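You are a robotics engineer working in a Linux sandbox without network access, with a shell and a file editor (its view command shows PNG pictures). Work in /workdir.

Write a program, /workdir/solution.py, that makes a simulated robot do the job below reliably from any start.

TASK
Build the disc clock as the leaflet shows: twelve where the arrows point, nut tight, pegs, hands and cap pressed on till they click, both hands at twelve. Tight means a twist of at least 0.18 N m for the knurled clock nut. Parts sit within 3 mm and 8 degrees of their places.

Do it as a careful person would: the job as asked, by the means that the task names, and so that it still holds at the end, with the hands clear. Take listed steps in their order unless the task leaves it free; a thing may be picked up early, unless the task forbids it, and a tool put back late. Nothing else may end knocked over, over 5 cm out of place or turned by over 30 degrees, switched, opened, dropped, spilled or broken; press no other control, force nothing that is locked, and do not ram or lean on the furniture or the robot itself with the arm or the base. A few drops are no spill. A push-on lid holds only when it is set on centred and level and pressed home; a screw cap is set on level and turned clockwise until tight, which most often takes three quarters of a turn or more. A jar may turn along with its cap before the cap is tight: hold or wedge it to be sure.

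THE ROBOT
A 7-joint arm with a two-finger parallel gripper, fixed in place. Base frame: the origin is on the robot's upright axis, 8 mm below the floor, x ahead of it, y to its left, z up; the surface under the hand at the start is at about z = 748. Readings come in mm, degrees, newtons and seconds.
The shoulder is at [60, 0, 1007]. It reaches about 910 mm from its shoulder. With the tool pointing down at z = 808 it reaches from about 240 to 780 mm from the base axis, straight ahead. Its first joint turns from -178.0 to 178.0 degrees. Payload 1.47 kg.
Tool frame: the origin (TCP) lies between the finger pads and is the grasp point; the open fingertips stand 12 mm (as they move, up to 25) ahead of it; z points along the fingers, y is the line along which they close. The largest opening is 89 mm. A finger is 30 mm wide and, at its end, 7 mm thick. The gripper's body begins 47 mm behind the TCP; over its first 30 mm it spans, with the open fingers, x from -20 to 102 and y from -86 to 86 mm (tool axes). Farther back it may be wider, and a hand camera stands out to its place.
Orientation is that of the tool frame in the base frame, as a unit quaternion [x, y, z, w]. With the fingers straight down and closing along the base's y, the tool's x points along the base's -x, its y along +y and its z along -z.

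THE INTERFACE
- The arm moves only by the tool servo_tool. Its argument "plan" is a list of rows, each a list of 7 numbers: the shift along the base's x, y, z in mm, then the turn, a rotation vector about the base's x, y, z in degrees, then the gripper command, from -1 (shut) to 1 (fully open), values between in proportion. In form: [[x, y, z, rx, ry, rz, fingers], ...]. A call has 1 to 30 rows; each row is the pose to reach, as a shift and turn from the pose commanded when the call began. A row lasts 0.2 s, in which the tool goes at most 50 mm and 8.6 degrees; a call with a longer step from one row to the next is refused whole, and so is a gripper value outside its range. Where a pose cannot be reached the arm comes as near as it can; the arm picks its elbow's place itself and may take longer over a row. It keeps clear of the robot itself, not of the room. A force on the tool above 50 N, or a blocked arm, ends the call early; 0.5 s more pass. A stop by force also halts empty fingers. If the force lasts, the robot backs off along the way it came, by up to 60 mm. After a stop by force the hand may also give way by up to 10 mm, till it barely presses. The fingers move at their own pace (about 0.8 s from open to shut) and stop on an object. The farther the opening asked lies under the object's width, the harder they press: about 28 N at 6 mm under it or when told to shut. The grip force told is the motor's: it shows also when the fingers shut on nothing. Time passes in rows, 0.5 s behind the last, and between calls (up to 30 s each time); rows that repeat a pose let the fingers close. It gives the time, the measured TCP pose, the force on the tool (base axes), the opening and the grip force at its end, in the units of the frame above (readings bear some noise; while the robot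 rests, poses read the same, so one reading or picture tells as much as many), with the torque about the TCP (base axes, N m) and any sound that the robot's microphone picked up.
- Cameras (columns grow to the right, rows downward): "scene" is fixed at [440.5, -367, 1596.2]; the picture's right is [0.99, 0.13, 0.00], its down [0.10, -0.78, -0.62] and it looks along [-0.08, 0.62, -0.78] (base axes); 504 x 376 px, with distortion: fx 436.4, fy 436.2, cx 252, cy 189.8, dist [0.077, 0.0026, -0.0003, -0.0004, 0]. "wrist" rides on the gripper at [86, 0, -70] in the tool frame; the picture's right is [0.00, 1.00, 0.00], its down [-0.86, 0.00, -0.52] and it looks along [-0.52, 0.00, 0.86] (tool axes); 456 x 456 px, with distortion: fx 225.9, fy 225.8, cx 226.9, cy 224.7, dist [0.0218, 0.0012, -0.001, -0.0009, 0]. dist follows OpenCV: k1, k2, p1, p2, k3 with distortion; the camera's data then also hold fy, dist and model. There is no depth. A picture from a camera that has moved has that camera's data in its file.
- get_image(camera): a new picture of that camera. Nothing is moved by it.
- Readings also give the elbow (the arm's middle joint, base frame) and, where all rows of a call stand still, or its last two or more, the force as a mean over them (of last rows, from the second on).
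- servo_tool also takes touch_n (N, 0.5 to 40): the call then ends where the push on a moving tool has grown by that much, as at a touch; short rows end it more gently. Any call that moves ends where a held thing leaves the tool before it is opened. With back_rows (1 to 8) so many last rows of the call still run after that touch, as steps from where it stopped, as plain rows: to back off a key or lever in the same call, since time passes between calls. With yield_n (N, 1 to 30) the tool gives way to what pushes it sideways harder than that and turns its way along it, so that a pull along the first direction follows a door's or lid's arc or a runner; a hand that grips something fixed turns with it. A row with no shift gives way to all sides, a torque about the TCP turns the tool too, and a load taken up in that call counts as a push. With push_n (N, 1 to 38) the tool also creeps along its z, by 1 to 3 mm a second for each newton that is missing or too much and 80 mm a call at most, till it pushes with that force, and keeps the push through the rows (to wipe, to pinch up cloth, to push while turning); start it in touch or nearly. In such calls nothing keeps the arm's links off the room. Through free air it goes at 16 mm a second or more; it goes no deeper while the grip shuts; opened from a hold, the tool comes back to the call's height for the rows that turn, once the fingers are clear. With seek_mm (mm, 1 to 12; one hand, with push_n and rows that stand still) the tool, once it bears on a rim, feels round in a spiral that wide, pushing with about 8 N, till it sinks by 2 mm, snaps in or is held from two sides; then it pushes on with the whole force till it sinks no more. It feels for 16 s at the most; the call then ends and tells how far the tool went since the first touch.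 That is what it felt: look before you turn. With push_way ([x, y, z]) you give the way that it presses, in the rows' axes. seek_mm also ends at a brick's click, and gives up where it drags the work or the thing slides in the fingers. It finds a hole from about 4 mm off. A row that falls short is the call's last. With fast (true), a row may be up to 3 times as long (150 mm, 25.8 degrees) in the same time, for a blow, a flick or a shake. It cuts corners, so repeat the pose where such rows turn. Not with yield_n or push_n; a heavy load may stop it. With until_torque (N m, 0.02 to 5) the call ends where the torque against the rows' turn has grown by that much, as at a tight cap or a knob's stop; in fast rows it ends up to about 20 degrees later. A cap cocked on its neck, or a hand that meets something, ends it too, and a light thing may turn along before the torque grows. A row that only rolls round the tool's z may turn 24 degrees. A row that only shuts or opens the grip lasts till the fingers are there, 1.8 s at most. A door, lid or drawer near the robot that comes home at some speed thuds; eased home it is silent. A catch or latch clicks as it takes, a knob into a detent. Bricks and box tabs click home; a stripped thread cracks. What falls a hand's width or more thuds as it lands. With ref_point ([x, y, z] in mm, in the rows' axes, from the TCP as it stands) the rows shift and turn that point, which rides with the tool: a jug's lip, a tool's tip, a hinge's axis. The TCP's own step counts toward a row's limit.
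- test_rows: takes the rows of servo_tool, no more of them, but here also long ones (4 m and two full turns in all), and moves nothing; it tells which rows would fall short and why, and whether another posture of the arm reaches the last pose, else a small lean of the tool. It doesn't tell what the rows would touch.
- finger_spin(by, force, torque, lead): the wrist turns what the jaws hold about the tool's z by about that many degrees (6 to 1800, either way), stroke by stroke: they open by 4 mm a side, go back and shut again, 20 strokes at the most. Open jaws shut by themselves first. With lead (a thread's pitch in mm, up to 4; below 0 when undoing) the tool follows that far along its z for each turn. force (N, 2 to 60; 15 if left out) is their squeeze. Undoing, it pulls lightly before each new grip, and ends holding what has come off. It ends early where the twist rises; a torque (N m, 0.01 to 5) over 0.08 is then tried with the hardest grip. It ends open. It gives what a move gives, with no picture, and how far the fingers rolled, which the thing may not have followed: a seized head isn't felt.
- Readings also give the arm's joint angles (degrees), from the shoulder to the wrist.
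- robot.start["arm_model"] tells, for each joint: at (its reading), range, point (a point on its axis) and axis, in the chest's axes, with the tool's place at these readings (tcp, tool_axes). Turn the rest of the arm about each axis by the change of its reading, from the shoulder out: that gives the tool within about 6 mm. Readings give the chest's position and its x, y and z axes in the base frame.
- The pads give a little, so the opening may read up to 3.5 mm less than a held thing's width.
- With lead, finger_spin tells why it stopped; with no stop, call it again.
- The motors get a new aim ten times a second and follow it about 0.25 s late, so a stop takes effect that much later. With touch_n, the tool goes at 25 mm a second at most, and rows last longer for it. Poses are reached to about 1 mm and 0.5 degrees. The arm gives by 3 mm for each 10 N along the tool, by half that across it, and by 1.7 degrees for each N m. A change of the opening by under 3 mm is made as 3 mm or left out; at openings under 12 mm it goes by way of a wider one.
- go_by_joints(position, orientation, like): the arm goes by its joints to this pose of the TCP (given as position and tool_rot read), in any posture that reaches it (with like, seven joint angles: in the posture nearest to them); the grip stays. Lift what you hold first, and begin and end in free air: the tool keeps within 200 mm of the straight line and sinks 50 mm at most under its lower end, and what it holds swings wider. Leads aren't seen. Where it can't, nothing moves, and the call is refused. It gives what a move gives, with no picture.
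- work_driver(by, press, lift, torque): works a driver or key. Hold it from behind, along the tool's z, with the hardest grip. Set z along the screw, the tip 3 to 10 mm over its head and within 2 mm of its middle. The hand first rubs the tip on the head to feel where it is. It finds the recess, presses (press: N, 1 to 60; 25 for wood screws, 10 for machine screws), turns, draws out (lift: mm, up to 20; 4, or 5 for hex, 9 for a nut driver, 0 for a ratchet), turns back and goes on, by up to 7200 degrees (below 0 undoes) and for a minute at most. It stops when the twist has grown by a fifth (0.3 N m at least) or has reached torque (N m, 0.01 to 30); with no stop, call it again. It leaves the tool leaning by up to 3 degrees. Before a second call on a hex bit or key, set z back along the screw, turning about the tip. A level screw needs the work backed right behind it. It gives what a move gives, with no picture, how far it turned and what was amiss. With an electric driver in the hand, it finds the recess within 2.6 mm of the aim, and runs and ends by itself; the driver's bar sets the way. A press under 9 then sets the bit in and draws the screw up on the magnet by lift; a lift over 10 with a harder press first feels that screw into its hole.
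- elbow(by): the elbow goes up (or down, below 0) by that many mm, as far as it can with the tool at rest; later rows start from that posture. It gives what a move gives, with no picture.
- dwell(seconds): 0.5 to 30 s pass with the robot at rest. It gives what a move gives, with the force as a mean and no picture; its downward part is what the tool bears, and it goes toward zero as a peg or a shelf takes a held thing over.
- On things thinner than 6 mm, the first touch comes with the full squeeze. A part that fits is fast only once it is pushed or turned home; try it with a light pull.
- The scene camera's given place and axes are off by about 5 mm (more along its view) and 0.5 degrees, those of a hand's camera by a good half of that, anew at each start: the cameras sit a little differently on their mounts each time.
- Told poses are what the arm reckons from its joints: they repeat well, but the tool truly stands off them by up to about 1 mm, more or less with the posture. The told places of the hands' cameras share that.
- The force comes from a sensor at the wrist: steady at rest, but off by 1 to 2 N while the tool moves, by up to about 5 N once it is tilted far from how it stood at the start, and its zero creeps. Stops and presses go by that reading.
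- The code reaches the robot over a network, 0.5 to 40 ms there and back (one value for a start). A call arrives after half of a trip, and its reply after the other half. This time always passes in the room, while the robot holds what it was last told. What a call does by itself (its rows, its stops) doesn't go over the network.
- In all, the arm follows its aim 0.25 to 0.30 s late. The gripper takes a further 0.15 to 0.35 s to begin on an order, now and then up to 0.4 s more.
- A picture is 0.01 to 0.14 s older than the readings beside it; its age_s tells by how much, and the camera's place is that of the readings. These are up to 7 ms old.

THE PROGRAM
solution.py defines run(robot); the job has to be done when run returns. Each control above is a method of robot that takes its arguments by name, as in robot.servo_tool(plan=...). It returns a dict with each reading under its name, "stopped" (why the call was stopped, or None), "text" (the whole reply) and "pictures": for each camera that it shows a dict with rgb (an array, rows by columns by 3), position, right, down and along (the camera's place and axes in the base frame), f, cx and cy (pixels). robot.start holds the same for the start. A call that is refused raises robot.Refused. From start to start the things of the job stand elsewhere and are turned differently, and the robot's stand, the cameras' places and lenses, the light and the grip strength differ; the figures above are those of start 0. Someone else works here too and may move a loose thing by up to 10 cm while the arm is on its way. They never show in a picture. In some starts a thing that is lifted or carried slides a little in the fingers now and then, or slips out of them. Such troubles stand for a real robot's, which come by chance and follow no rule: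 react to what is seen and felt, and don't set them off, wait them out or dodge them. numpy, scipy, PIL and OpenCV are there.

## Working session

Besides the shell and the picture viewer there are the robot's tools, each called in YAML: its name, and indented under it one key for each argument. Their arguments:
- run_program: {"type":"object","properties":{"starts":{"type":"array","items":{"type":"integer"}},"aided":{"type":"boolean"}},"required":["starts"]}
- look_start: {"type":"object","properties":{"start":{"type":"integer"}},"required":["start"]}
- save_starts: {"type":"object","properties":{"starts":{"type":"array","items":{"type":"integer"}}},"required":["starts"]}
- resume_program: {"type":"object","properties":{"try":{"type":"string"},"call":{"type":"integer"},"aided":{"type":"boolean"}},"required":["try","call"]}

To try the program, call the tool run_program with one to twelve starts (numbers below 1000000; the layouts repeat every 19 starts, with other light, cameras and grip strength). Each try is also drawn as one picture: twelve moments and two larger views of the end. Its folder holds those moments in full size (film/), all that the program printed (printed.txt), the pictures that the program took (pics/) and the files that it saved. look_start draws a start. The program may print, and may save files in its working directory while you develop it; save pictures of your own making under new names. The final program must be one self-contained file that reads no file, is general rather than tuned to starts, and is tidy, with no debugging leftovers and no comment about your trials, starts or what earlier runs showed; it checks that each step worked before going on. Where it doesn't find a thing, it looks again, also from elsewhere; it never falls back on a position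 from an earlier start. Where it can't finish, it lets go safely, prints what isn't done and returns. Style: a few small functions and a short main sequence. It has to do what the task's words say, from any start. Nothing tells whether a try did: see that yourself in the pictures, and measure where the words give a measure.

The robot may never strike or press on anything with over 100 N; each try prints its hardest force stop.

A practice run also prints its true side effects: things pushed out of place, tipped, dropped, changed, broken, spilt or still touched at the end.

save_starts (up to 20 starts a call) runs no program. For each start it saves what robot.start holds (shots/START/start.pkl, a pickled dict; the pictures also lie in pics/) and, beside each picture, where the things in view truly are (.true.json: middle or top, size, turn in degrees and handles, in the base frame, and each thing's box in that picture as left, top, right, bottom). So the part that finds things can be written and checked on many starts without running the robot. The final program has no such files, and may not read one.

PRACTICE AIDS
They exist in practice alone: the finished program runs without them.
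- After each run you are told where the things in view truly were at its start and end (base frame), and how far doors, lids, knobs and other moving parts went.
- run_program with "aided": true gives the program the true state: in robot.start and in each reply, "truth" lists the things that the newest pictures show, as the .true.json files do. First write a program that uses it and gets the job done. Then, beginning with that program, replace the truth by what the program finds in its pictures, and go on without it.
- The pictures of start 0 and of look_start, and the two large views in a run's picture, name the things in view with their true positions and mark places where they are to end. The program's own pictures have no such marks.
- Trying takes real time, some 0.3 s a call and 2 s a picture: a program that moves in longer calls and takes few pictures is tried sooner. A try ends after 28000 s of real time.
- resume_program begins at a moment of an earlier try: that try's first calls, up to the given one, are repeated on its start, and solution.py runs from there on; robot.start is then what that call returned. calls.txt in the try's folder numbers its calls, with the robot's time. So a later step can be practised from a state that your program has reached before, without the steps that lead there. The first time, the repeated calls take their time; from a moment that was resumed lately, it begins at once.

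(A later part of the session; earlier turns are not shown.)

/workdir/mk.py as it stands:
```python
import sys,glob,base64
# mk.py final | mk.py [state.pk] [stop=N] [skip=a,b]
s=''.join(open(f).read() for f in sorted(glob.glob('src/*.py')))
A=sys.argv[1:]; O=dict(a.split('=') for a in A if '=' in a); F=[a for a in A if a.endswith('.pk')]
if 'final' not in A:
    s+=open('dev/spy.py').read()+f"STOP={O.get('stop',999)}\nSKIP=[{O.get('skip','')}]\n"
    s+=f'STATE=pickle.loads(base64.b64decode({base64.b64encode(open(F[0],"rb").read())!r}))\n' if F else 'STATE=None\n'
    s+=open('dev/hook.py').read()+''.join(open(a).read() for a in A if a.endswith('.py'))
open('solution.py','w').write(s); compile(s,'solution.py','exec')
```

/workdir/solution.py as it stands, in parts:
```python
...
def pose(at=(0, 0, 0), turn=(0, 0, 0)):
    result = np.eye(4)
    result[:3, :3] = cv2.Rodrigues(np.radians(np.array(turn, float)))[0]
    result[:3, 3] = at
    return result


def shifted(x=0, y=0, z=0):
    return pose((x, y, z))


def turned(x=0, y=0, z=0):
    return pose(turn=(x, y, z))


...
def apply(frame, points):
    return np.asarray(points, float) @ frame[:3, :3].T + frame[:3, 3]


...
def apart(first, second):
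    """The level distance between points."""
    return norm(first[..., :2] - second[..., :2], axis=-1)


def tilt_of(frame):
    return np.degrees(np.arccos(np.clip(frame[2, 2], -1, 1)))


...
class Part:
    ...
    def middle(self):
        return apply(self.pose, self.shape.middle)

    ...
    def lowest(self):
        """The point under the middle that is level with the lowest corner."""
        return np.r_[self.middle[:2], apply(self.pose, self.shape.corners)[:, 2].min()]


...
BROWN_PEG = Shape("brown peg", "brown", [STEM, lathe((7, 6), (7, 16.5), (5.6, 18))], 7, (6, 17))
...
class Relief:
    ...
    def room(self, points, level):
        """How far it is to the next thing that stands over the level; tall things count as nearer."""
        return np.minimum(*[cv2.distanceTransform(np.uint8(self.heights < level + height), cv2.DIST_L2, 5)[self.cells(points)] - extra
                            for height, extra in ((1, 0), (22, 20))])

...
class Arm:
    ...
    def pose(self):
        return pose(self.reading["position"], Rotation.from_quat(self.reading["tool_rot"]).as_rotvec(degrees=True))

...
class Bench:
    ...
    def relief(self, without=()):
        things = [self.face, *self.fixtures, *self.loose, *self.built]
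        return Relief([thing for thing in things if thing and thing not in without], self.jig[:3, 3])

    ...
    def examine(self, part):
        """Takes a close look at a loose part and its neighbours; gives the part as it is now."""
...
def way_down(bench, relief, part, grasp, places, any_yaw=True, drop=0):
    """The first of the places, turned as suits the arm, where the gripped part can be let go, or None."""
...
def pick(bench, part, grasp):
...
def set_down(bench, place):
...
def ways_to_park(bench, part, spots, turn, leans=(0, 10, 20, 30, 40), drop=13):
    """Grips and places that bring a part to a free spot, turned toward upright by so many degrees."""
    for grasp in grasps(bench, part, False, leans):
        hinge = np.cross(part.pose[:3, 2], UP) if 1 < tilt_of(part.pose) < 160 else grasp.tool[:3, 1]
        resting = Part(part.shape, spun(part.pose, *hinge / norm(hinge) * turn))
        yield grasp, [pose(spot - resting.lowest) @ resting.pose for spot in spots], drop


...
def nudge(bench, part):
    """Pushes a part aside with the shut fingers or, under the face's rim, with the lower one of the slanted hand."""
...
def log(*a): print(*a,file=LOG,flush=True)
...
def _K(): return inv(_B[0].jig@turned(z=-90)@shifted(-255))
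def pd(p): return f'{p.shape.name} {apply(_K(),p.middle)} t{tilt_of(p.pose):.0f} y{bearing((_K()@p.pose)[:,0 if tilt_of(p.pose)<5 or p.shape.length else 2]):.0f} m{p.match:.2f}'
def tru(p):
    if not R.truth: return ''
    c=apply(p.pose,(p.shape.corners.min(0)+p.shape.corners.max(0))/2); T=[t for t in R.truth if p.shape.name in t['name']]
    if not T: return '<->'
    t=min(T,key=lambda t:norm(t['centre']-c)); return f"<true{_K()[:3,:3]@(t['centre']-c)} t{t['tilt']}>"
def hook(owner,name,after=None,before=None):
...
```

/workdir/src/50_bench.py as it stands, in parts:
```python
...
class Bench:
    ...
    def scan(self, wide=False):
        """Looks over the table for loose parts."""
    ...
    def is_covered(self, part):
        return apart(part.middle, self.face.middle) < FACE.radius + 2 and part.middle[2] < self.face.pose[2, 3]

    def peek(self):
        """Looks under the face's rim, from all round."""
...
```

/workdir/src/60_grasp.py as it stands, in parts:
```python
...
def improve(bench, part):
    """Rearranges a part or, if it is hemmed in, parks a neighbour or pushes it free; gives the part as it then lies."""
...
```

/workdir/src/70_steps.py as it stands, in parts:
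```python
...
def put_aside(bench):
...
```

run_program:
  starts: [100,102,106,107]
  aided: true

```text
start 100: the program ran to its end; ended at 853 s after 537 calls; force stops 0; side effects: none; picture: runs/042_start100/film.png
truly, at the start (base frame, mm): clock face middle [239.0, 538.0, 773.0], turned -40.0 degrees; brown centre disc middle [649.0, 349.0, 758.0], turned -38.0 degrees; small brown peg middle [307.0, 260.0, 748.0], turned -168.0 degrees; small brown peg middle [525.0, 139.0, 756.0], turned -40.0 degrees; small brown peg middle [531.0, 87.0, 748.0], turned 160.0 degrees; small brown peg middle [602.0, 75.0, 756.0], turned -40.0 degrees; small brown peg middle [386.0, 245.0, 748.0], turned 37.0 degrees; small brown peg middle [556.0, 177.0, 756.0], turned -40.0 degrees; small brown peg middle [595.0, 145.0, 756.0], turned -40.0 degrees; small brown peg middle [633.0, 113.0, 756.0], turned -40.0 degrees; large red peg middle [576.0, 270.0, 750.0], turned 161.0 degrees; large red peg middle [588.0, 216.0, 756.0], turned -40.0 degrees; large red peg middle [627.0, 184.0, 756.0], turned -40.0 degrees; large red peg middle [665.0, 152.0, 756.0], turned -40.0 degrees; knurled clock nut middle [609.0, 303.0, 759.0], turned -43.0 degrees; short blue hour hand middle [697.0, 264.0, 758.0], turned -43.0 degrees
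truly, at the end (base frame, mm): clock face middle [435.0, 375.0, 779.0], turned -43.0 degrees; brown centre disc middle [435.0, 376.0, 789.0], turned -12.0 degrees; small brown peg middle [307.0, 260.0, 748.0], turned -168.0 degrees; small brown peg middle [515.0, 357.0, 795.0], turned -22.0 degrees; small brown peg middle [531.0, 87.0, 748.0], turned 160.0 degrees; small brown peg middle [410.0, 454.0, 797.0], turned -3.0 degrees; small brown peg middle [386.0, 245.0, 748.0], turned 37.0 degrees; small brown peg middle [547.0, 417.0, 748.0], turned -162.0 degrees; small brown peg middle [449.0, 455.0, 793.0], turned -41.0 degrees; small brown peg middle [460.0, 296.0, 795.0], turned -22.0 degrees; large red peg middle [509.0, 374.0, 797.0], turned 121.0 degrees; large red peg middle [495.0, 322.0, 794.0], turned -50.0 degrees; large red peg middle [382.0, 309.0, 795.0], turned -49.0 degrees; large red peg middle [567.0, 482.0, 751.0], turned 163.0 degrees; knurled clock nut middle [673.0, 35.0, 745.0], turned -73.0 degrees; short blue hour hand middle [697.0, 264.0, 758.0], turned -43.0 degrees

start 102: the program ran to its end; ended at 1509 s after 873 calls; force stops 0; side effects: none; picture: runs/042_start102/film.png
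truly, at the start (base frame, mm): clock face middle [217.0, 533.0, 775.0], turned -43.0 degrees; brown centre disc middle [609.0, 327.0, 759.0], turned -41.0 degrees; small brown peg middle [367.0, 221.0, 749.0], turned -11.0 degrees; small brown peg middle [457.0, 86.0, 749.0], turned -59.0 degrees; small brown peg middle [515.0, 83.0, 757.0], turned -43.0 degrees; small brown peg middle [656.0, 22.0, 749.0], turned -97.0 degrees; small brown peg middle [476.0, 188.0, 757.0], turned -43.0 degrees; small brown peg middle [513.0, 154.0, 757.0], turned -43.0 degrees; small brown peg middle [550.0, 120.0, 757.0], turned -43.0 degrees; small brown peg middle [718.0, 122.0, 749.0], turned -84.0 degrees; large red peg middle [539.0, 244.0, 751.0], turned -90.0 degrees; large red peg middle [547.0, 190.0, 757.0], turned -43.0 degrees; large red peg middle [624.0, 175.0, 751.0], turned -140.0 degrees; large red peg middle [665.0, 149.0, 755.0], turned -150.0 degrees; knurled clock nut middle [572.0, 275.0, 760.0], turned -43.0 degrees; short blue hour hand middle [655.0, 232.0, 760.0], turned -43.0 degrees
truly, at the end (base frame, mm): clock face middle [402.0, 358.0, 780.0], turned -43.0 degrees; brown centre disc middle [402.0, 359.0, 791.0], turned 109.0 degrees; small brown peg middle [367.0, 221.0, 749.0], turned -11.0 degrees; small brown peg middle [457.0, 86.0, 749.0], turned -59.0 degrees; small brown peg middle [515.0, 83.0, 757.0], turned -43.0 degrees; small brown peg middle [656.0, 22.0, 749.0], turned -97.0 degrees; small brown peg middle [476.0, 188.0, 757.0], turned -43.0 degrees; small brown peg middle [513.0, 154.0, 757.0], turned -43.0 degrees; small brown peg middle [550.0, 120.0, 757.0], turned -43.0 degrees; small brown peg middle [718.0, 122.0, 749.0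], turned -84.0 degrees; large red peg middle [539.0, 244.0, 751.0], turned -90.0 degrees; large red peg middle [547.0, 190.0, 757.0], turned -43.0 degrees; large red peg middle [624.0, 175.0, 751.0], turned -140.0 degrees; large red peg middle [665.0, 149.0, 755.0], turned -150.0 degrees; knurled clock nut middle [673.0, 75.0, 746.0], turned 105.0 degrees; short blue hour hand middle [655.0, 232.0, 760.0], turned -43.0 degrees
Stopped, as the nut cannot be set upright. Not mounted: nut, red peg, red peg, red peg, red peg, brown peg, brown peg, brown peg, brown peg, brown peg, brown peg, brown peg, brown peg, hour hand, minute hand, cap.

start 106: the program ran to its end; ended at 1060 s after 657 calls; force stops 14, the hardest at 78 N; side effects: none; picture: runs/042_start106/film.png
truly, at the start (base frame, mm): clock face middle [422.0, 160.0, 766.0], turned -88.0 degrees; brown centre disc middle [559.0, -274.0, 750.0], turned -85.0 degrees; small brown peg middle [279.0, -276.0, 740.0], turned 178.0 degrees; small brown peg middle [281.0, -329.0, 740.0], turned -139.0 degrees; small brown peg middle [281.0, -377.0, 740.0], turned 174.0 degrees; small brown peg middle [317.0, -419.0, 748.0], turned -88.0 degrees; small brown peg middle [456.0, -206.0, 740.0], turned 47.0 degrees; small brown peg middle [363.0, -317.0, 748.0], turned -88.0 degrees; small brown peg middle [365.0, -367.0, 748.0], turned -88.0 degrees; small brown peg middle [367.0, -417.0, 748.0], turned -88.0 degrees; large red peg middle [314.0, -125.0, 743.0], turned -34.0 degrees; large red peg middle [328.0, -217.0, 743.0], turned 71.0 degrees; large red peg middle [415.0, -366.0, 748.0], turned -88.0 degrees; large red peg middle [417.0, -416.0, 748.0], turned -88.0 degrees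; knurled clock nut middle [495.0, -283.0, 750.0], turned -89.0 degrees; short blue hour hand middle [543.0, -375.0, 743.0], turned -85.0 degrees
truly, at the end (base frame, mm): clock face middle [430.0, -96.0, 771.0], turned -88.0 degrees; brown centre disc middle [431.0, -95.0, 782.0], turned -62.0 degrees; small brown peg middle [279.0, -276.0, 740.0], turned 178.0 degrees; small brown peg middle [281.0, -329.0, 740.0], turned -139.0 degrees; small brown peg middle [281.0, -377.0, 740.0], turned 174.0 degrees; small brown peg middle [317.0, -419.0, 748.0], turned -88.0 degrees; small brown peg middle [370.0, -496.0, 741.0], turned 28.0 degrees; small brown peg middle [363.0, -317.0, 748.0], turned -88.0 degrees; small brown peg middle [365.0, -367.0, 748.0], turned -88.0 degrees; small brown peg middle [367.0, -417.0, 748.0], turned -88.0 degrees; large red peg middle [423.0, -81.0, 794.0], turned -62.0 degrees; large red peg middle [413.0, -168.0, 788.0], turned -141.0 degrees; large red peg middle [348.0, -99.0, 786.0], turned -73.0 degrees; large red peg middle [427.0, -13.0, 787.0], turned -31.0 degrees; knurled clock nut middle [495.0, -283.0, 750.0], turned -89.0 degrees; short blue hour hand middle [543.0, -375.0, 743.0], turned -85.0 degrees

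start 107: the program crashed; ended at 294 s after 207 calls; force stops 0; side effects: clock rose is still touched; picture: runs/042_start107/film.png
truly, at the start (base frame, mm): clock face middle [431.0, 203.0, 778.0], turned -97.0 degrees; brown centre disc middle [501.0, -239.0, 763.0], turned -92.0 degrees; small brown peg middle [237.0, -81.0, 753.0], turned 121.0 degrees; small brown peg middle [252.0, -254.0, 760.0], turned -97.0 degrees; small brown peg middle [246.0, -304.0, 760.0], turned -97.0 degrees; small brown peg middle [207.0, -405.0, 753.0], turned 113.0 degrees; small brown peg middle [255.0, -131.0, 753.0], turned -71.0 degrees; small brown peg middle [301.0, -260.0, 760.0], turned -97.0 degrees; small brown peg middle [296.0, -310.0, 760.0], turned -97.0 degrees; small brown peg middle [357.0, -487.0, 753.0], turned 63.0 degrees; large red peg middle [435.0, -166.0, 755.0], turned -165.0 degrees; large red peg middle [351.0, -266.0, 760.0], turned -97.0 degrees; large red peg middle [345.0, -315.0, 760.0], turned -97.0 degrees; large red peg middle [446.0, -468.0, 755.0], turned 27.0 degrees; knurled clock nut middle [436.0, -237.0, 764.0], turned -97.0 degrees; short blue hour hand middle [448.0, -328.0, 763.0], turned -97.0 degrees
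truly, at the end (base frame, mm): 
Traceback (most recent call last):
  File "solution.py", line 1496, in run
    try: _run(R)
         ~~~~^^^
  File "solution.py", line 1402, in run
    build(bench)
    ~~~~~^^^^^^^
  File "solution.py", line 1385, in build
    persist(mount, bench, step)
    ~~~~~~~^^^^^^^^^^^^^^^^^^^^
  File "solution.py", line 1465, in persist
    _save(action,b,*a); return _persist(action,b,*a,**k)
                               ~~~~~~~~^^^^^^^^^^^^^^^^^
  File "solution.py", line 1367, in persist
    return action(bench, attempt, *arguments)
  File "solution.py", line 1520, in mount
    F=arm.reading['wrist_force']-idle; t0=peg_at(seat[:3,3]); ws=[w]
                                          ~~~~~~^^^^^^^^^^^^
  File "solution.py", line 1504, in peg_at
    T=[t for t in R.truth if 'peg' in t['name']]; return min(T,key=lambda t:norm(t['centre']-p))
                                                         ~~~^^^^^^^^^^^^^^^^^^^^^^^^^^^^^^^^^^^^
ValueError: min() iterable argument is empty
```

```bash
cd /workdir && grep -h '^REL' runs/042_start10[06]/log.txt | cut -c1-110; grep -m3 -B2 'passed its limit' runs/042_start106/log.txt | cut -c1-120
```

```text
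REL hard C POP cen [0.1 0.3 2.3] [49.6, 49.1] -37.96350732267615 90 [0. 0. 0.] 90
REL hard B ok red [-0.5 -0.4  2.1] [20.0, 20.4] 15.199631068682493 0 [ 0. -1.  2.] 4
REL hard A ok red [ 0.2 -0.2  1.7] [20.0] 15.199631068682493 2 [-1.  0.  2.] 5
REL air C ok red [0.1 0.1 0.1] [19.6, 20.9] 17.94027612178604 0 [ 0.  0. -1.] 1
REL hard C ok red [-0.3 -0.3  2.2] [19.6, 20.4] 14.940276121786042 1 [0. 0. 2.] 3
REL air A ok red [0.3 0.1 0.2] [19.6] 15.940276121786042 1 [0. 0. 1.] 1
REL hard C POP red [0.  0.  1.8] [19.6, 21.1] 14.940276121786042 1 [-1.  3.  0.] 48
REL hard B ok red [-0.2 -0.4  2. ] [19.6, 20.0] 14.87340114971471 0 [0. 0. 2.] 0
REL hard A ok red [-0.1 -0.5  1.8] [20.0] 14.87340114971471 2 [0. 0. 2.] 0
REL hard C ok red [-0.3  0.1  1.7] [20.0, 20.9] 15.87340114971471 4 [0. 0. 1.] 4
REL hard A ok red [ 0.2 -0.1  1.8] [19.6] 15.87340114971471 1 [1. 0. 1.] 1
REL hard A ok red [ 0.  -0.3  2.1] [20.0] 14.87340114971471 2 [0. 0. 2.] 2
REL hard B ok red [ 0.1 -0.2  1.8] [20.0, 20.9] 15.87340114971471 3 [0. 0. 1.] 2
REL hard B ok red [ 0.  -0.2  2.1] [19.6, 19.6] 14.87340114971471 2 [0. 1. 2.] 3
REL air B ok red [0.1 0.3 0.3] [20.0, 20.9] 16.87340114971471 4 [0. 0. 0.] 4
REL air B ok red [ 0.3 -0.2  0.2] [19.6, 19.6] 16.87340114971471 4 [0. 0. 0.] 4
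REL hard C POP red [-0.1 -0.3  2.2] [20.0, 21.1] 14.87340114971471 4 [-2. -1. -2.] 14
REL hard B ok red [ 0.  -0.3  1.8] [19.6, 19.6] 15.13275610107496 0 [0. 0. 2.] 1
REL hard B ok red [0.  0.2 1.8] [19.6, 20.0] 15.13275610107496 1 [-1.  0.  2.] 2
REL air C POP red [ 0.  -0.2  0.2] [19.6, 20.4] 17.13275610107496 2 [101.   2.   0.] 90
REL hard B POP bro [-0.2  0.6  2.1] [13.6, 14.4] 15.129657815795895 0 [ 34.  15. -47.] 90
REL air B ok bro [-0.5 -0.3 -0.3] [13.6, 13.6] 16.034727315059627 0 [0. 0. 0.] 0
REL hard A ok bro [0.2 0.3 1.7] [13.6] 15.034727315059627 0 [0. 0. 0.] 0
REL hard B ok bro [0.  0.2 1.8] [13.6, 13.6] 14.034727315059627 0 [0. 0. 1.] 0
REL hard C ok bro [ 0.3 -0.2  1.7] [14.0, 15.3] 14.034727315059627 3 [0. 0. 1.] 4
REL hard A ok bro [0.  0.1 1.9] [13.6] 14.034727315059627 5 [0. 0. 1.] 5
REL hard B ok bro [ 0.3 -0.1  1.8] [13.6, 13.6] 15.225897804020974 0 [ 0. -1.  2.] 3
REL hard A POP bro [-0.1  0.   1.9] [13.6] 15.225897804020974 3 [ 0. -4. -2.] 90
REL air B ok bro [ 2.3  1.4 -1.5] [13.6, 14.0] 14.8716123550347 5 [0. 0. 0.] 5
REL hard A ok bro [0.2 0.1 1.6] [13.6] 16.20141986679039 1 [0. 0. 1.] 3
REL hard B ok bro [-0.8  0.6  1.6] [14.0, 14.0] 16.20141986679039 3 [0. 0. 1.] 4
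REL hard B ok bro [ 0.1 -0.9  1.7] [14.0, 14.0] 16.20141986679039 4 [0. 0. 1.] 4
REL hard A ok bro [ 0.1 -0.3  2. ] [13.6] 16.20141986679039 4 [0. 0. 1.] 5
REL hard A ok cen [-0.3  0.3  2.5] [49.2] -35.697332702704784 0 [0. 0. 0.] 0
REL air B ok cen [-0.9  2.4 -0.3] [48.5, 48.5] -35.697332702704784 0 [0. 0. 0.] 0
REL hard B ok cen [-0.1 -1.   1.9] [48.5, 48.8] -35.697332702704784 0 [0. 0. 0.] 0
REL hard B ok cen [-0.6  0.5  2. ] [48.5, 48.8] -35.697332702704784 0 [0. 0. 0.] 0
REL hard B ok cen [0.  0.1 2.2] [48.5, 48.8] -35.697332702704784 0 [0. 0. 0.] 0
REL hard B ok cen [ 0.  -0.1  1.6] [48.5, 48.5] -35.697332702704784 0 [0. 0. 0.] 0
REL air A ok cen [-2.7  1.2  0.9] [48.5] -35.697332702704784 0 [0. 0. 0.] 0
REL air C ok cen [-1.   0.6 -0.1] [48.5, 50.0] -35.697332702704784 0 [0. 0. 0.] 0
REL air A ok cen [0.2 2.5 0.4] [48.5] -35.697332702704784 0 [0. 0. 0.] 0
REL air C ok cen [ 1.4  1.6 -0.5] [48.8, 49.5] -35.697332702704784 0 [0. 0. 0.] 0
REL hard A ok cen [-2.3  1.6  0.6] [48.5] -35.697332702704784 0 [0. 0. 0.] 0
REL hard B ok cen [-3.   1.7  1. ] [48.5, 48.8] -35.697332702704784 0 [0. 0. 0.] 0
REL hard C ok cen [ 0.4 -0.2  3.1] [48.5, 49.2] -35.697332702704784 0 [0. 0. 0.] 0
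REL hard B ok cen [-1.6  2.1  1.1] [48.5, 48.8] -35.697332702704784 0 [0. 0. 0.] 0
REL hard A ok red [0.2 0.2 1.7] [19.5] 15.204016661779633 0 [-1. -1.  1.] 2
REL air A ok red [0.3 0.  0.2] [19.5] 17.204016661779633 2 [ 0.  0. -1.] 2
REL air C ok red [0.  0.  0.2] [19.5, 20.0] 16.204016661779633 2 [0. 0. 0.] 2
REL air B ok red [0.1 0.2 0.2] [19.5, 19.5] 16.204016661779633 2 [0. 0. 0.] 2
REL air A ok red [0.1 0.3 0.2] [19.5] 16.204016661779633 2 [0. 0. 0.] 2
REL air B ok red [0.2 0.3 0. ] [19.5, 19.5] 16.204016661779633 2 [0. 0. 0.] 2
REL hard B ok red [-0.2  0.   1.6] [19.5, 19.5] 14.204016661779633 2 [-1.  0.  2.] 3
REL hard C POP red [0.  0.1 1.8] [19.5, 20.8] 14.204016661779633 2 [-89.  15.   7.] 42
REL hard A ok red [ 0.  -0.1  1.8] [19.5] 15.377583816377182 0 [0. 0. 1.] 2
REL hard A ok red [0.1 0.  1.9] [20.0] 15.377583816377182 2 [ 0. -1.  1.] 2
REL hard C ok red [0.  0.3 2.1] [20.0, 21.2] 15.377583816377182 3 [0. 0. 1.] 2
REL hard A ok red [-0.4  0.1  2.8] [19.5] 15.377583816377182 2 [-1.  0.  1.] 3
REL hard C ok red [0.4 0.1 1.8] [19.5, 20.5] 15.377583816377182 2 [0. 0. 1.] 2
REL air B ok red [-0.1  0.   0. ] [19.5, 19.5] 16.377583816377182 2 [0. 0. 0.] 2
REL hard A ok red [-0.3  0.1  2.1] [19.5] 15.377583816377182 2 [0. 1. 1.] 2
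REL air A POP red [0.2 0.1 0. ] [19.5] 17.377583816377182 2 [-20.  13.  -2.] 42
REL hard B ok red [-0.7  0.3  2.8] [20.0, 20.8] 14.4013379840992 0 [0. 0. 0.] 1
REL hard A ok red [-0.1  0.2  1.6] [20.0] 14.4013379840992 1 [0. 0. 0.] 1
REL hard A ok red [-1.4  0.3  3.3] [20.0] 13.4013379840992 1 [0. 0. 1.] 1
REL hard C ok red [-0.3  0.3  2.4] [20.0, 20.8] 14.4013379840992 1 [0. 0. 0.] 2
REL air B ok red [ 0.3 -0.4  0.2] [20.0, 20.8] 16.4013379840992 2 [0. 0. 0.] 2
REL hard B ok red [0.4 0.3 1.6] [20.0, 20.0] 15.4013379840992 2 [0. 0. 0.] 2
REL hard B ok red [-0.1  0.2  1.9] [20.0, 20.5] 14.4013379840992 2 [0. 0. 1.] 3
REL hard B ok red [-0.4  0.1  2. ] [20.0, 20.8] 14.4013379840992 3 [0. 0. 0.] 3
REL hard C ok red [-0.1  0.   1.7] [20.0, 20.8] 14.4013379840992 3 [0. 0. 0.] 3
REL air C ok red [ 0.5 -0.2  0.2] [20.0, 21.2] 14.4013379840992 3 [0. 0. 0.] 3
REL air B ok red [-0.1  0.  -0.1] [20.0, 20.8] 16.4013379840992 4 [0. 0. 0.] 4
REL hard B ok red [-0.1  0.   1.6] [20.0, 20.8] 14.4013379840992 4 [0. 0. 1.] 4
REL hard C ok red [-0.3  0.   1.8] [20.0, 21.2] 14.4013379840992 4 [0. 0. 1.] 4
REL air C ok red [ 0.  -0.1  0.1] [20.0, 20.8] 17.4013379840992 4 [ 0.  0. -1.] 5
REL hard C ok red [-0.5  0.1  2.8] [19.5, 20.8] 14.227770832587225 0 [ 0. -1.  0.] 0
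REL hard B ok red [0.1 0.  1.8] [19.5, 20.0] 14.227770832587225 0 [0. 0. 0.] 0
REL hard A ok red [0.  0.2 1.8] [19.5] 14.227770832587225 0 [0. 0. 0.] 0
REL air B ok red [ 0.  -0.2  0.1] [19.5, 20.5] 15.227770832587225 0 [0. 0. 0.] 0
REL hard B ok red [ 1.  -0.8  2.6] [20.0, 20.0] 14.227770832587225 4 [0. 0. 0.] 3
REL hard C ok red [-0.5  0.3  3.1] [19.5, 20.5] 13.227770832587225 1 [0. 0. 1.] 1
REL hard A ok red [0.1 0.2 1.7] [19.5] 14.227770832587225 1 [0. 0. 0.] 1
REL hard C ok red [0.1 0.1 1.7] [19.5, 20.0] 15.227770832587225 2 [0. 0. 0.] 2
REL air C ok red [ 0.1  0.  -0.2] [19.5, 20.0] 15.227770832587225 1 [0. 0. 0.] 1
REL hard A ok red [-0.1 -0.4  3.1] [19.5] 14.227770832587225 1 [0. 0. 0.] 1
REL hard A ok red [-0.1  0.2  1.9] [19.5] 14.227770832587225 1 [0. 0. 0.] 1
REL hard C ok red [-0.6  0.1  2.7] [19.5, 20.8] 14.227770832587225 1 [0. 0. 0.] 1
REL air C ok red [0.4 0.4 0.3] [20.0, 20.8] 16.227770832587225 3 [0. 0. 0.] 3
REL hard B ok red [-0.1  0.   1.7] [19.5, 20.0] 14.227770832587225 3 [1. 0. 1.] 2
#140 servo {'plan': 3} t221 [254.   -0.7  68.9] F [-0.3 -0.4 -0.4] w 57.2 q [6 0 4] <centr [254.   -1.1  48.8] in[-0.4  
REL hard A ok cen [-0.3  0.3  2.5] [49.2] -35.697332702704784 0 [0. 0. 0.] 0
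#141 servo {'plan': 4} t222 [255.6   3.6  66.6] F [-0.4 -0.9  3.5] w 57.5 q [0 0 4] <centr [254.1   0.9  48.8] in[-3.1 -
--
#146 servo {'plan': 3} t230 [254.9   0.   77.9] F [-0.2 -0.2 -0.2] w 56.5 q [0 0 3] <centr [254.   -1.1  48.8] in[-1.6 -
REL air B ok cen [-0.9  2.4 -0.3] [48.5, 48.5] -35.697332702704784 0 [0. 0. 0.] 0
#147 servo {'plan': 4} t232 [256.    3.6  68.4] F [-0.5 -2.   5.4] w 50.8 q [0 0 3] <centr [255.1  -0.2  48.8] in[-3.9  
--
#154 servo {'plan': 3} t244 [255.3   1.4  78. ] F [ 0.1 -0.  -0.2] w 56.8 q [0 0 3] <centr [254.   -1.1  48.8] in[-3.1 -
REL hard B ok cen [-0.1 -1.   1.9] [48.5, 48.8] -35.697332702704784 0 [0. 0. 0.] 0
#155 servo {'plan': 4} t245 [254.6  -0.1  67.4] F [-1.1 -1.8  4.3] w 56.8 q [0 0 3] <centr [254.   -1.1  48.8] in[-1.2 -
```

```bash
cd /workdir
for s in 63 65; do grep -E '^===|slipped' runs/039_start$s/log.txt | cat -n | tail -2 | cut -c1-80; grep -c REFUSED runs/039_start$s/log.txt; grep -n 'left the tool' runs/039_start$s/calls.txt | head -2 | cut -c1-150; done; sed -n 770,774p runs/039_start63/calls.txt | cut -c1-150; grep REFUSED runs/039_start6[35]/log.txt | cut -d' ' -f1 | tr '\n' ' ' | cut -c1-600
```

```text
    16	=== mount [('brown peg', 8)] call 757 cpu 47 real 1821
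    17	!!! TROUBLE the brown peg slipped out call 771
6
    16	=== mount [('brown peg', 8)] call 720 cpu 51 real 1701
    17	!!! TROUBLE the brown peg slipped out call 734
3
770 1510.5 s get_image
771 1512.7 s go_by_joints
772 1512.7 s get_image
773 1514.2 s go_by_joints
774 1514.2 s get_image
runs/039_start63/log.txt:#347 runs/039_start63/log.txt:#403 runs/039_start63/log.txt:#478 runs/039_start63/log.txt:#552 runs/039_start63/log.txt:#608 runs/039_start63/log.txt:#678 runs/039_start65/log.txt:#216 runs/039_start65/log.txt:#385 runs/039_start65/log.txt:#550 
```

```bash
cd /workdir && python mk.py runs/039_start63/state_0757.pk stop=16; sed -n 762,768p runs/039_start63/calls.txt; ./S 039_start63 769 775 | cut -c1-120
```

```text
762 1500.8 s servo_tool
763 1502.7 s servo_tool
764 1503.7 s servo_tool
765 1505.1 s go_by_joints
766 1507.3 s servo_tool
767 1508.8 s go_by_joints
768 1508.8 s get_image
#769 servo {plan: 3} t1503 [525.4 -74.7 38. ] F [ 0. -0.6 -0.1] w 13.9 <brown [524.8 -75. 15.8] in[-0.6 -0.3 22.2] tilt 
picked sc1.16 o12 lean0 w13.9 at [-0.1 0. 20.5] <true[-0.6 -0.2 0.8] t0>
#770 servo {plan: 2} t1504 [525.3 -75. 63.4] F [ 0.5 -0.8 -0.1] w 13.9 <brown [525.4 -75.8 40.8] in[-0.5 0.5 22.6] tilt 
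#771 go_by t1505 [333.8 -12.6 112.3] F [-8.8 2.7 2.2] w 0.0 <red p [338.6 -1.4 48.8] in[11.1 3. 63.6] tilt 0/1> stopped:
!!! TROUBLE the brown peg slipped out call 771
#772 servo {plan: 3} t1507 [349.7 -17.2 109.5] F [ 0. -0.9 -0.2] w 88.7 <red p [338.6 -1.4 48.8] in[ 13.3 -14. 60.7] til
#773 go_by t1509 [ 256.7 -136.4 152.4] F [-0.3 -0.6 -0.2] w 88.7 
#775 go_by t1510 [256.2 43.8 197.7] F [ 0.1 -0.9 -0.5] w 88.7 
```

resume_program:
  try: "039_start63"
  call: 766
  aided: true

```text
start 63: the program crashed; ended at 1511 s after 0 calls; force stops 0; side effects: clock peg8 on the floor; picture: runs/043_start63/film.png
truly, at the start (base frame, mm): clock face middle [121.0, 515.0, 779.0], turned -39.0 degrees; brown centre disc middle [533.0, 334.0, 764.0], turned -39.0 degrees; small brown peg middle [327.0, 183.0, 754.0], turned -85.0 degrees; small brown peg middle [393.0, 88.0, 754.0], turned -94.0 degrees; small brown peg middle [430.0, 56.0, 754.0], turned -159.0 degrees; small brown peg middle [506.0, 26.0, 754.0], turned -42.0 degrees; small brown peg middle [251.0, 232.0, 754.0], turned 101.0 degrees; small brown peg middle [444.0, 159.0, 762.0], turned -39.0 degrees; small brown peg middle [483.0, 128.0, 762.0], turned -39.0 degrees; small brown peg middle [573.0, 96.0, 754.0], turned -173.0 degrees; large red peg middle [422.0, 294.0, 756.0], turned 110.0 degrees; large red peg middle [475.0, 198.0, 762.0], turned -39.0 degrees; large red peg middle [528.0, 209.0, 756.0], turned -32.0 degrees; large red peg middle [633.0, 120.0, 756.0], turned -3.0 degrees; knurled clock nut middle [494.0, 285.0, 765.0], turned -39.0 degrees; short blue hour hand middle [587.0, 238.0, 759.0], turned -42.0 degrees
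truly, at the end (base frame, mm): clock face middle [320.0, 355.0, 785.0], turned -40.0 degrees; brown centre disc middle [321.0, 355.0, 795.0], turned -16.0 degrees; small brown peg middle [398.0, 384.0, 795.0], turned -36.0 degrees; small brown peg middle [587.0, 36.0, 754.0], turned 102.0 degrees; small brown peg middle [248.0, 315.0, 801.0], turned 135.0 degrees; small brown peg middle [570.0, 18.0, 754.0], turned -92.0 degrees; small brown peg middle [402.0, 341.0, 795.0], turned -58.0 degrees; small brown peg middle [198.0, 340.0, 756.0], turned 88.0 degrees; small brown peg middle [292.0, 433.0, 795.0], turned -48.0 degrees; large red peg middle [268.0, 291.0, 795.0], turned 125.0 degrees; large red peg middle [373.0, 419.0, 795.0], turned -14.0 degrees; large red peg middle [384.0, 302.0, 795.0], turned -30.0 degrees; large red peg middle [257.0, 408.0, 795.0], turned 50.0 degrees; knurled clock nut middle [320.0, 355.0, 802.0], turned -29.0 degrees; short blue hour hand middle [587.0, 238.0, 759.0], turned -42.0 degrees; long green minute hand middle [623.0, 227.0, 764.0], turned -39.0 degrees
Traceback (most recent call last):
  File "solution.py", line 1496, in run
    try: _run(R)
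         ~~~~^^^
  File "solution.py", line 1400, in run
    bench = Bench(robot)
  File "solution.py", line 1451, in g
    if after: after(r,*a,**k)
              ~~~~~^^^^^^^^^^
  File "solution.py", line 1471, in _init
    b.fixtures,b.loose,b.built,b.face=f(S['fixtures']),f(S['loose']),f(S['built']),f(S['face'])[0]; R.K=_K()
                                      ~^^^^^^^^^^^^^^^
  File "solution.py", line 1469, in <lambda>
    S=STATE; f=lambda L:[Part(SH[n],p) for n,p in L]
                              ~~^^^
KeyError: 'room left to the things beside the kit'
```

```bash
cd /workdir && cat > dev/nud.py <<'E'
# lays pegs where the face will cover them, to practise the nudge
RNG=np.random.default_rng(); _clear=clear_the_way; DONE=[]
def clear_the_way(b):
    if DONE: return
    _clear(b); DONE.append(1); K=inv(_K())
    L=[p for p in b.loose if p.shape is BROWN_PEG and tilt_of(p.pose)>60]
    p=b.examine(min(L,key=lambda p:b.relief([p]).room(p.middle,p.lowest[2]+2))); log('NUDGE',pd(p),bool(nudge(b,p))); b.examine(p)
    for side in RNG.permutation(4)[:3]:
        spot=apply(K@shifted(255)@turned(z=90*side),[RNG.uniform(84,90),RNG.uniform(-35,35) if side in(0,1) else RNG.uniform(-35,-5) if side==2 else RNG.uniform(5,35),0])
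        L=[p for p in b.loose if p.shape is BROWN_PEG and tilt_of(p.pose)>60 and apart(p.middle,b.jig[:3,3])>115]
        if not L: break
        p=b.examine(max(L,key=lambda p:b.relief([p]).room(p.middle,p.lowest[2]+2))); relief=b.relief([p])
        for g,places,drop in ways_to_park(b,p,[spot],0):
            pl=way_down(b,relief,p,g,places,drop=4)
            if pl is not None: pick(b,p,g); set_down(b,pl); log('LAID',apply(_K(),spot)); break
_choose=choose
def choose(b,shape,seat,attempt):
    C=[p for p in b.loose if p.shape is shape and apart(p.middle,b.jig[:3,3])<140 and p.middle[2]<b.face.pose[2,3]]
    return C[0] if C and not any(apart(p.middle,b.jig[:3,3])<100 and p.middle[2]>b.face.pose[2,3] for p in b.loose) else _choose(b,shape,seat,attempt)
hook(None,'nudge',lambda r,b,p:log('nudged',r and pd(r),r and tru(r),'call',R.n),lambda b,p:log('nudge',pd(p),'call',R.n))
def check_clock(b): pass
E
python mk.py stop=11 skip=3,4,5,6,7,8 dev/nud.py; python - <<'E'
import ast;ast.parse(open('/workdir/solution.py').read())
E
grep -n 'def room' -A8 src/*.py
```

```text
src/35_finding.py:19:    def room(self, points, level):
src/35_finding.py-20-        """How far it is to the next thing that stands over the level; tall things count as nearer."""
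src/35_finding.py-21-        return np.minimum(*[cv2.distanceTransform(np.uint8(self.heights < level + height), cv2.DIST_L2, 5)[self.cells(points)] - extra
src/35_finding.py-22-                            for height, extra in ((1, 0), (22, 20))])
src/35_finding.py-23-
src/35_finding.py-24-    def gap(self, points):
src/35_finding.py-25-        return (points[..., 2] - self.under(points)).min()
src/35_finding.py-26-
src/35_finding.py-27-    def in_sight(self, points, eye):
```

run_program:
  starts: [101,105]
  aided: true

```text
start 101: the program ran to its end; ended at 572 s after 360 calls; force stops 0; side effects: clock peg2 is still touched; picture: runs/044_start101/film.png
truly, at the start (base frame, mm): clock face middle [121.0, 515.0, 777.0], turned -39.0 degrees; brown centre disc middle [533.0, 334.0, 762.0], turned -39.0 degrees; small brown peg middle [327.0, 183.0, 752.0], turned -85.0 degrees; small brown peg middle [393.0, 88.0, 752.0], turned -94.0 degrees; small brown peg middle [430.0, 56.0, 752.0], turned -159.0 degrees; small brown peg middle [506.0, 26.0, 752.0], turned -42.0 degrees; small brown peg middle [251.0, 232.0, 752.0], turned 101.0 degrees; small brown peg middle [444.0, 159.0, 760.0], turned -39.0 degrees; small brown peg middle [483.0, 128.0, 760.0], turned -39.0 degrees; small brown peg middle [573.0, 96.0, 752.0], turned -173.0 degrees; large red peg middle [422.0, 294.0, 754.0], turned 110.0 degrees; large red peg middle [475.0, 198.0, 760.0], turned -39.0 degrees; large red peg middle [528.0, 209.0, 754.0], turned -32.0 degrees; large red peg middle [633.0, 120.0, 754.0], turned -3.0 degrees; knurled clock nut middle [494.0, 285.0, 763.0], turned -39.0 degrees; short blue hour hand middle [587.0, 238.0, 757.0], turned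 -42.0 degrees
truly, at the end (base frame, mm): clock face middle [318.0, 355.0, 783.0], turned -38.0 degrees; brown centre disc middle [533.0, 334.0, 762.0], turned -39.0 degrees; small brown peg middle [395.0, 386.0, 793.0], turned -7.0 degrees; small brown peg middle [330.0, 437.0, 793.0], turned 112.0 degrees; small brown peg middle [430.0, 56.0, 752.0], turned -159.0 degrees; small brown peg middle [506.0, 26.0, 752.0], turned -42.0 degrees; small brown peg middle [400.0, 343.0, 793.0], turned 3.0 degrees; small brown peg middle [444.0, 159.0, 760.0], turned -39.0 degrees; small brown peg middle [483.0, 128.0, 760.0], turned -39.0 degrees; small brown peg middle [573.0, 96.0, 752.0], turned -173.0 degrees; large red peg middle [574.0, 34.0, 754.0], turned 80.0 degrees; large red peg middle [475.0, 198.0, 760.0], turned -39.0 degrees; large red peg middle [528.0, 209.0, 754.0], turned -32.0 degrees; large red peg middle [633.0, 120.0, 754.0], turned -3.0 degrees; knurled clock nut middle [494.0, 285.0, 763.0], turned -39.0 degrees; short blue hour hand middle [587.0, 238.0, 757.0], turned -42.0 degrees

start 105: the program ran to its end; ended at 600 s after 367 calls; force stops 0; side effects: clock peg4 is still touched; picture: runs/044_start105/film.png
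truly, at the start (base frame, mm): clock face middle [438.0, 202.0, 771.0], turned -85.0 degrees; brown centre disc middle [588.0, -228.0, 756.0], turned -90.0 degrees; small brown peg middle [330.0, -89.0, 746.0], turned 150.0 degrees; small brown peg middle [294.0, -143.0, 746.0], turned -152.0 degrees; small brown peg middle [290.0, -281.0, 746.0], turned 10.0 degrees; small brown peg middle [330.0, -458.0, 746.0], turned -44.0 degrees; small brown peg middle [398.0, -228.0, 753.0], turned -85.0 degrees; small brown peg middle [402.0, -278.0, 753.0], turned -85.0 degrees; small brown peg middle [406.0, -328.0, 753.0], turned -85.0 degrees; small brown peg middle [569.0, -430.0, 746.0], turned -23.0 degrees; large red peg middle [447.0, -224.0, 753.0], turned -85.0 degrees; large red peg middle [490.0, -264.0, 748.0], turned -40.0 degrees; large red peg middle [456.0, -323.0, 753.0], turned -85.0 degrees; large red peg middle [494.0, -366.0, 748.0], turned -109.0 degrees; knurled clock nut middle [527.0, -227.0, 757.0], turned -85.0 degrees; short blue hour hand middle [584.0, -328.0, 748.0], turned -87.0 degrees
truly, at the end (base frame, mm): clock face middle [459.0, -52.0, 777.0], turned -85.0 degrees; brown centre disc middle [588.0, -228.0, 756.0], turned -90.0 degrees; small brown peg middle [534.0, -87.0, 787.0], turned 23.0 degrees; small brown peg middle [507.0, -120.0, 787.0], turned 58.0 degrees; small brown peg middle [527.0, -5.0, 787.0], turned 54.0 degrees; small brown peg middle [370.0, -76.0, 746.0], turned -84.0 degrees; small brown peg middle [398.0, -228.0, 753.0], turned -85.0 degrees; small brown peg middle [402.0, -278.0, 753.0], turned -85.0 degrees; small brown peg middle [406.0, -328.0, 753.0], turned -85.0 degrees; small brown peg middle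 [569.0, -430.0, 746.0], turned -23.0 degrees; large red peg middle [447.0, -224.0, 753.0], turned -85.0 degrees; large red peg middle [490.0, -264.0, 748.0], turned -40.0 degrees; large red peg middle [456.0, -323.0, 753.0], turned -85.0 degrees; large red peg middle [494.0, -366.0, 748.0], turned -109.0 degrees; knurled clock nut middle [527.0, -227.0, 757.0], turned -85.0 degrees; short blue hour hand middle [584.0, -328.0, 748.0], turned -87.0 degrees
```

```bash
cd /workdir && for s in 101 105; do grep -E '^(NUDGE|nudge|LAID|examined|!!!|===)' runs/044_start$s/log.txt | grep -v refused | cut -c1-130; done
```

```text
=== survey [] call 0 cpu 0 real 0
=== mount_face [] call 41 cpu 9 real 35
examined red peg [373.4  17.1  12. ] t0 y37 m0.97 <true[-0.   0.   0.1] t0> im 47
examined brown peg [ 607.1 -136.6    7.2] t90 y85 m0.77 <true[-0.   0.3  0.3] t90> im 69
nudge brown peg [ 607.1 -136.6    7.2] t90 y85 m0.77 call 69
nudged None None call 69
NUDGE brown peg [ 607.1 -136.6    7.2] t90 y85 m0.77 False
examined brown peg [ 607.1 -136.4    7.2] t90 y85 m0.78 <true[0.  0.1 0.3] t90> im 75
examined brown peg [ 281.3 -140.2    6.9] t90 y-39 m0.89 <true[-0.2  0.2  0.6] t90> im 81
examined brown peg [ 281.1 -140.     7. ] t90 y-39 m0.61 <true[89.9  9.6  0.5] t90> im 87
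!!! TROUBLE the brown peg is not where it was call 93
=== mount [('brown peg', 1)] call 136 cpu 27 real 144
examined brown peg [ 370.6 -127.2    6.9] t90 y59 m0.88 <true[-0.3  0.4  0.7] t90> im 142
examined brown peg [269.9  58.7  57.2] t0 y-117 m0.85 <true[-0.1  0.9  0.9] t0> im 162
examined brown peg [295.5  70.9  58.2] t0 y-85 m0.72 <true[-0.3  0.2  0.8] t0> im 183
=== mount [('brown peg', 2)] call 193 cpu 30 real 226
examined brown peg [ 189.6 -152.4    7.1] t90 y5 m0.93 <true[0.2 0.6 0.5] t90> im 204
examined brown peg [314.2  15.6  57.4] t0 y34 m0.82 <true[-0.   0.1  0.7] t0> im 228
examined brown peg [326.1  40.3  58.4] t0 y120 m0.67 <true[-0.   0.4  0.7] t1> im 246
=== mount [('brown peg', 11)] call 255 cpu 33 real 311
examined brown peg [ 477.3 -162.7    6.9] t90 y-151 m0.83 <true[0.5 0.1 0.7] t90> im 263
examined brown peg [123.2 127.    7. ] t90 y110 m0.87 <true[0.6 0.3 0.5] t90> im 290
examined brown peg [108.3  77.    7.1] t90 y110 m0.92 <true[0.2 0.8 0.5] t90> im 309
examined brown peg [208.6 -45.2  57.1] t0 y130 m0.85 <true[0.2 0.4 0.9] t0> im 331
examined brown peg [211.8  70.7  57.4] t0 y68 m0.84 <true[0.2 0.1 0.6] t1> im 352
=== survey [] call 0 cpu 0 real 0
=== mount_face [] call 38 cpu 10 real 34
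examined brown peg [ 280.5 -128.7    7. ] t90 y113 m0.94 <true[-0.4 -1.   0.3] t90> im 45
nudge brown peg [ 280.5 -128.7    7. ] t90 y113 m0.94 call 45
nudged None None call 45
NUDGE brown peg [ 280.5 -128.7    7. ] t90 y113 m0.94 False
examined brown peg [ 280.4 -128.7    6.9] t90 y112 m0.93 <true[-0.2 -0.9  0.4] t90> im 51
examined brown peg [ 330.  -172.4    7. ] t90 y-164 m0.87 <true[-0.5 -0.6  0.3] t90> im 57
examined brown peg [ 330.1 -172.2    6.7] t90 y-163 m0.85 <true[-0.6 -0.8  0.6] t90> im 63
LAID [340.8   1.6   0. ]
examined brown peg [ 647.8 -163.6    7.2] t90 y-138 m0.83 <true[-0.8 -0.2  0.1] t90> im 84
LAID [261.3 -89.4   0. ]
=== mount [('brown peg', 1)] call 131 cpu 18 real 137
examined brown peg [ 280.4 -128.6    6.8] t90 y112 m0.83 <true[-0.3 -1.   0.5] t90> im 139
examined brown peg [117.2 100.9   7.2] t90 y93 m0.91 <true[-0.  -1.2  0.1] t90> im 165
examined brown peg [192.4  -0.1  57.2] t0 y108 m0.85 <true[ 0.1 -1.1 -0.4] t0> im 186
examined brown peg [295.9  70.3  58.4] t0 y92 m0.74 <true[-0.3 -0.8  0.4] t0> im 207
=== mount [('brown peg', 2)] call 216 cpu 26 real 245
examined brown peg [362.8  10.6   7.7] t88 y38 m0.80 <true[-1.  -1.  -0.3] t90> im 224
examined brown peg [105.  104.9   7.1] t90 y97 m0.92 <true[ 0.3 -1.3  0.2] t90> im 247
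examined brown peg [192.6  -1.1  57.5] t0 y58 m0.85 <true[-0.1 -0.2 -0.7] t0> im 268
examined brown peg [327.2  41.5  58.7] t0 y57 m0.73 <true[-0.8 -0.6  0.1] t0> im 288
=== mount [('brown peg', 11)] call 298 cpu 31 real 363
examined brown peg [ 470.  -189.9    6.8] t90 y-84 m0.86 <true[-0.6 -0.1  0.5] t90> im 306
examined brown peg [193.9  15.2  57.5] t0 y44 m0.96 <true[-0.1 -0.6 -0.7] t0> im 335
examined brown peg [213.6  72.3  58.4] t0 y57 m0.74 <true[-0.1 -1.1  0.4] t0> im 356
```

```bash
cd /workdir && cat > dev/nud.py <<'E'
# lays pegs where the face will cover them, to practise the nudge
RNG=np.random.default_rng(); _clear=clear_the_way; DONE=[]
def lay(b,spot):
    L=[p for p in b.loose if p.shape is BROWN_PEG and tilt_of(p.pose)>60 and apart(p.middle,b.jig[:3,3])>115 and all(apart(p.middle,s)>15 for s in DONE[1:])]
    if not L: return
    p=b.examine(max(L,key=lambda p:b.relief([p]).room(p.middle,p.lowest[2]+2))); relief=b.relief([p])
    for g,places,drop in ways_to_park(b,p,[spot],0):
        pl=way_down(b,relief,p,g,places,drop=2)
        if pl is not None: pick(b,p,g); r=set_down(b,pl); log('LAID',apply(_K(),spot)); DONE.append(spot); return r
def clear_the_way(b):
    if DONE: return
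    _clear(b); DONE.append(1); K=inv(_K())
    for side in RNG.permutation(4):
        try: lay(b,apply(K@shifted(255)@turned(z=90*side),[RNG.uniform(85,88),RNG.uniform(-30,30) if side in(0,1) else RNG.uniform(-35,-5) if side==2 else RNG.uniform(20,35),0]))
        except Trouble: put_aside(b); b.scan()
def mount(b,attempt,step):
    b.peek(); log('covered',[pd(p) for p in b.loose if b.is_covered(p)])
    for k in range(4):
        C=[p for p in b.loose if b.is_covered(p)]
        if not C: break
        try: improve(b,C[k%len(C)])
        except Trouble: pass
    for p in sorted([p for p in b.loose if p.lowest[2]<b.jig[2,3]+8 and not b.is_covered(p)],key=lambda p:b.relief([p]).room(apply(p.pose,p.shape.corners),p.lowest[2]+2).min())[:2]:
        try: p=b.examine(p); nudge(b,p); b.examine(p)
        except Trouble: pass
hook(None,'nudge',lambda r,b,p:log('nudged',r and pd(r),r and tru(r),'call',R.n),lambda b,p:log('nudge',pd(p),'call',R.n))
def check_clock(b): pass
E
python mk.py stop=3 dev/nud.py
```

```text
(no output)
```

run_program:
  starts: [101,105]
  aided: true

```text
start 101: the program ran to its end; ended at 347 s after 231 calls; force stops 0; side effects: none; picture: runs/045_start101/film.png
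truly, at the start (base frame, mm): clock face middle [121.0, 515.0, 777.0], turned -39.0 degrees; brown centre disc middle [533.0, 334.0, 762.0], turned -39.0 degrees; small brown peg middle [327.0, 183.0, 752.0], turned -85.0 degrees; small brown peg middle [393.0, 88.0, 752.0], turned -94.0 degrees; small brown peg middle [430.0, 56.0, 752.0], turned -159.0 degrees; small brown peg middle [506.0, 26.0, 752.0], turned -42.0 degrees; small brown peg middle [251.0, 232.0, 752.0], turned 101.0 degrees; small brown peg middle [444.0, 159.0, 760.0], turned -39.0 degrees; small brown peg middle [483.0, 128.0, 760.0], turned -39.0 degrees; small brown peg middle [573.0, 96.0, 752.0], turned -173.0 degrees; large red peg middle [422.0, 294.0, 754.0], turned 110.0 degrees; large red peg middle [475.0, 198.0, 760.0], turned -39.0 degrees; large red peg middle [528.0, 209.0, 754.0], turned -32.0 degrees; large red peg middle [633.0, 120.0, 754.0], turned -3.0 degrees; knurled clock nut middle [494.0, 285.0, 763.0], turned -39.0 degrees; short blue hour hand middle [587.0, 238.0, 757.0], turned -42.0 degrees
truly, at the end (base frame, mm): clock face middle [318.0, 355.0, 783.0], turned -39.0 degrees; brown centre disc middle [533.0, 334.0, 762.0], turned -39.0 degrees; small brown peg middle [277.0, 253.0, 752.0], turned -178.0 degrees; small brown peg middle [393.0, 88.0, 752.0], turned -94.0 degrees; small brown peg middle [430.0, 56.0, 752.0], turned -159.0 degrees; small brown peg middle [506.0, 26.0, 752.0], turned -42.0 degrees; small brown peg middle [444.0, 159.0, 760.0], turned -39.0 degrees; small brown peg middle [483.0, 128.0, 760.0], turned -39.0 degrees; small brown peg middle [243.0, 424.0, 752.0], turned 26.0 degrees; large red peg middle [478.0, 375.0, 754.0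], turned 176.0 degrees; large red peg middle [475.0, 198.0, 760.0], turned -39.0 degrees; large red peg middle [528.0, 209.0, 754.0], turned -32.0 degrees; large red peg middle [633.0, 120.0, 754.0], turned -3.0 degrees; knurled clock nut middle [494.0, 285.0, 763.0], turned -39.0 degrees; short blue hour hand middle [587.0, 238.0, 757.0], turned -42.0 degrees; long green minute hand middle [623.0, 227.0, 762.0], turned -39.0 degrees

start 105: the program ran to its end; ended at 463 s after 296 calls; force stops 0; side effects: none; picture: runs/045_start105/film.png
truly, at the start (base frame, mm): clock face middle [438.0, 202.0, 771.0], turned -85.0 degrees; brown centre disc middle [588.0, -228.0, 756.0], turned -90.0 degrees; small brown peg middle [330.0, -89.0, 746.0], turned 150.0 degrees; small brown peg middle [294.0, -143.0, 746.0], turned -152.0 degrees; small brown peg middle [290.0, -281.0, 746.0], turned 10.0 degrees; small brown peg middle [330.0, -458.0, 746.0], turned -44.0 degrees; small brown peg middle [398.0, -228.0, 753.0], turned -85.0 degrees; small brown peg middle [402.0, -278.0, 753.0], turned -85.0 degrees; small brown peg middle [406.0, -328.0, 753.0], turned -85.0 degrees; small brown peg middle [569.0, -430.0, 746.0], turned -23.0 degrees; large red peg middle [447.0, -224.0, 753.0], turned -85.0 degrees; large red peg middle [490.0, -264.0, 748.0], turned -40.0 degrees; large red peg middle [456.0, -323.0, 753.0], turned -85.0 degrees; large red peg middle [494.0, -366.0, 748.0], turned -109.0 degrees; knurled clock nut middle [527.0, -227.0, 757.0], turned -85.0 degrees; short blue hour hand middle [584.0, -328.0, 748.0], turned -87.0 degrees
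truly, at the end (base frame, mm): clock face middle [458.0, -51.0, 777.0], turned -85.0 degrees; brown centre disc middle [588.0, -228.0, 756.0], turned -90.0 degrees; small brown peg middle [626.0, 85.0, 746.0], turned -146.0 degrees; small brown peg middle [377.0, -121.0, 746.0], turned -53.0 degrees; small brown peg middle [495.0, 44.0, 746.0], turned -21.0 degrees; small brown peg middle [490.0, -153.0, 746.0], turned -135.0 degrees; small brown peg middle [398.0, -228.0, 753.0], turned -85.0 degrees; small brown peg middle [402.0, -278.0, 753.0], turned -85.0 degrees; small brown peg middle [406.0, -328.0, 753.0], turned -85.0 degrees; small brown peg middle [566.0, -58.0, 746.0], turned -73.0 degrees; large red peg middle [447.0, -224.0, 753.0], turned -85.0 degrees; large red peg middle [490.0, -264.0, 748.0], turned -40.0 degrees; large red peg middle [456.0, -323.0, 753.0], turned -85.0 degrees; large red peg middle [494.0, -366.0, 748.0], turned -109.0 degrees; knurled clock nut middle [527.0, -227.0, 757.0], turned -85.0 degrees; short blue hour hand middle [584.0, -328.0, 748.0], turned -87.0 degrees
```

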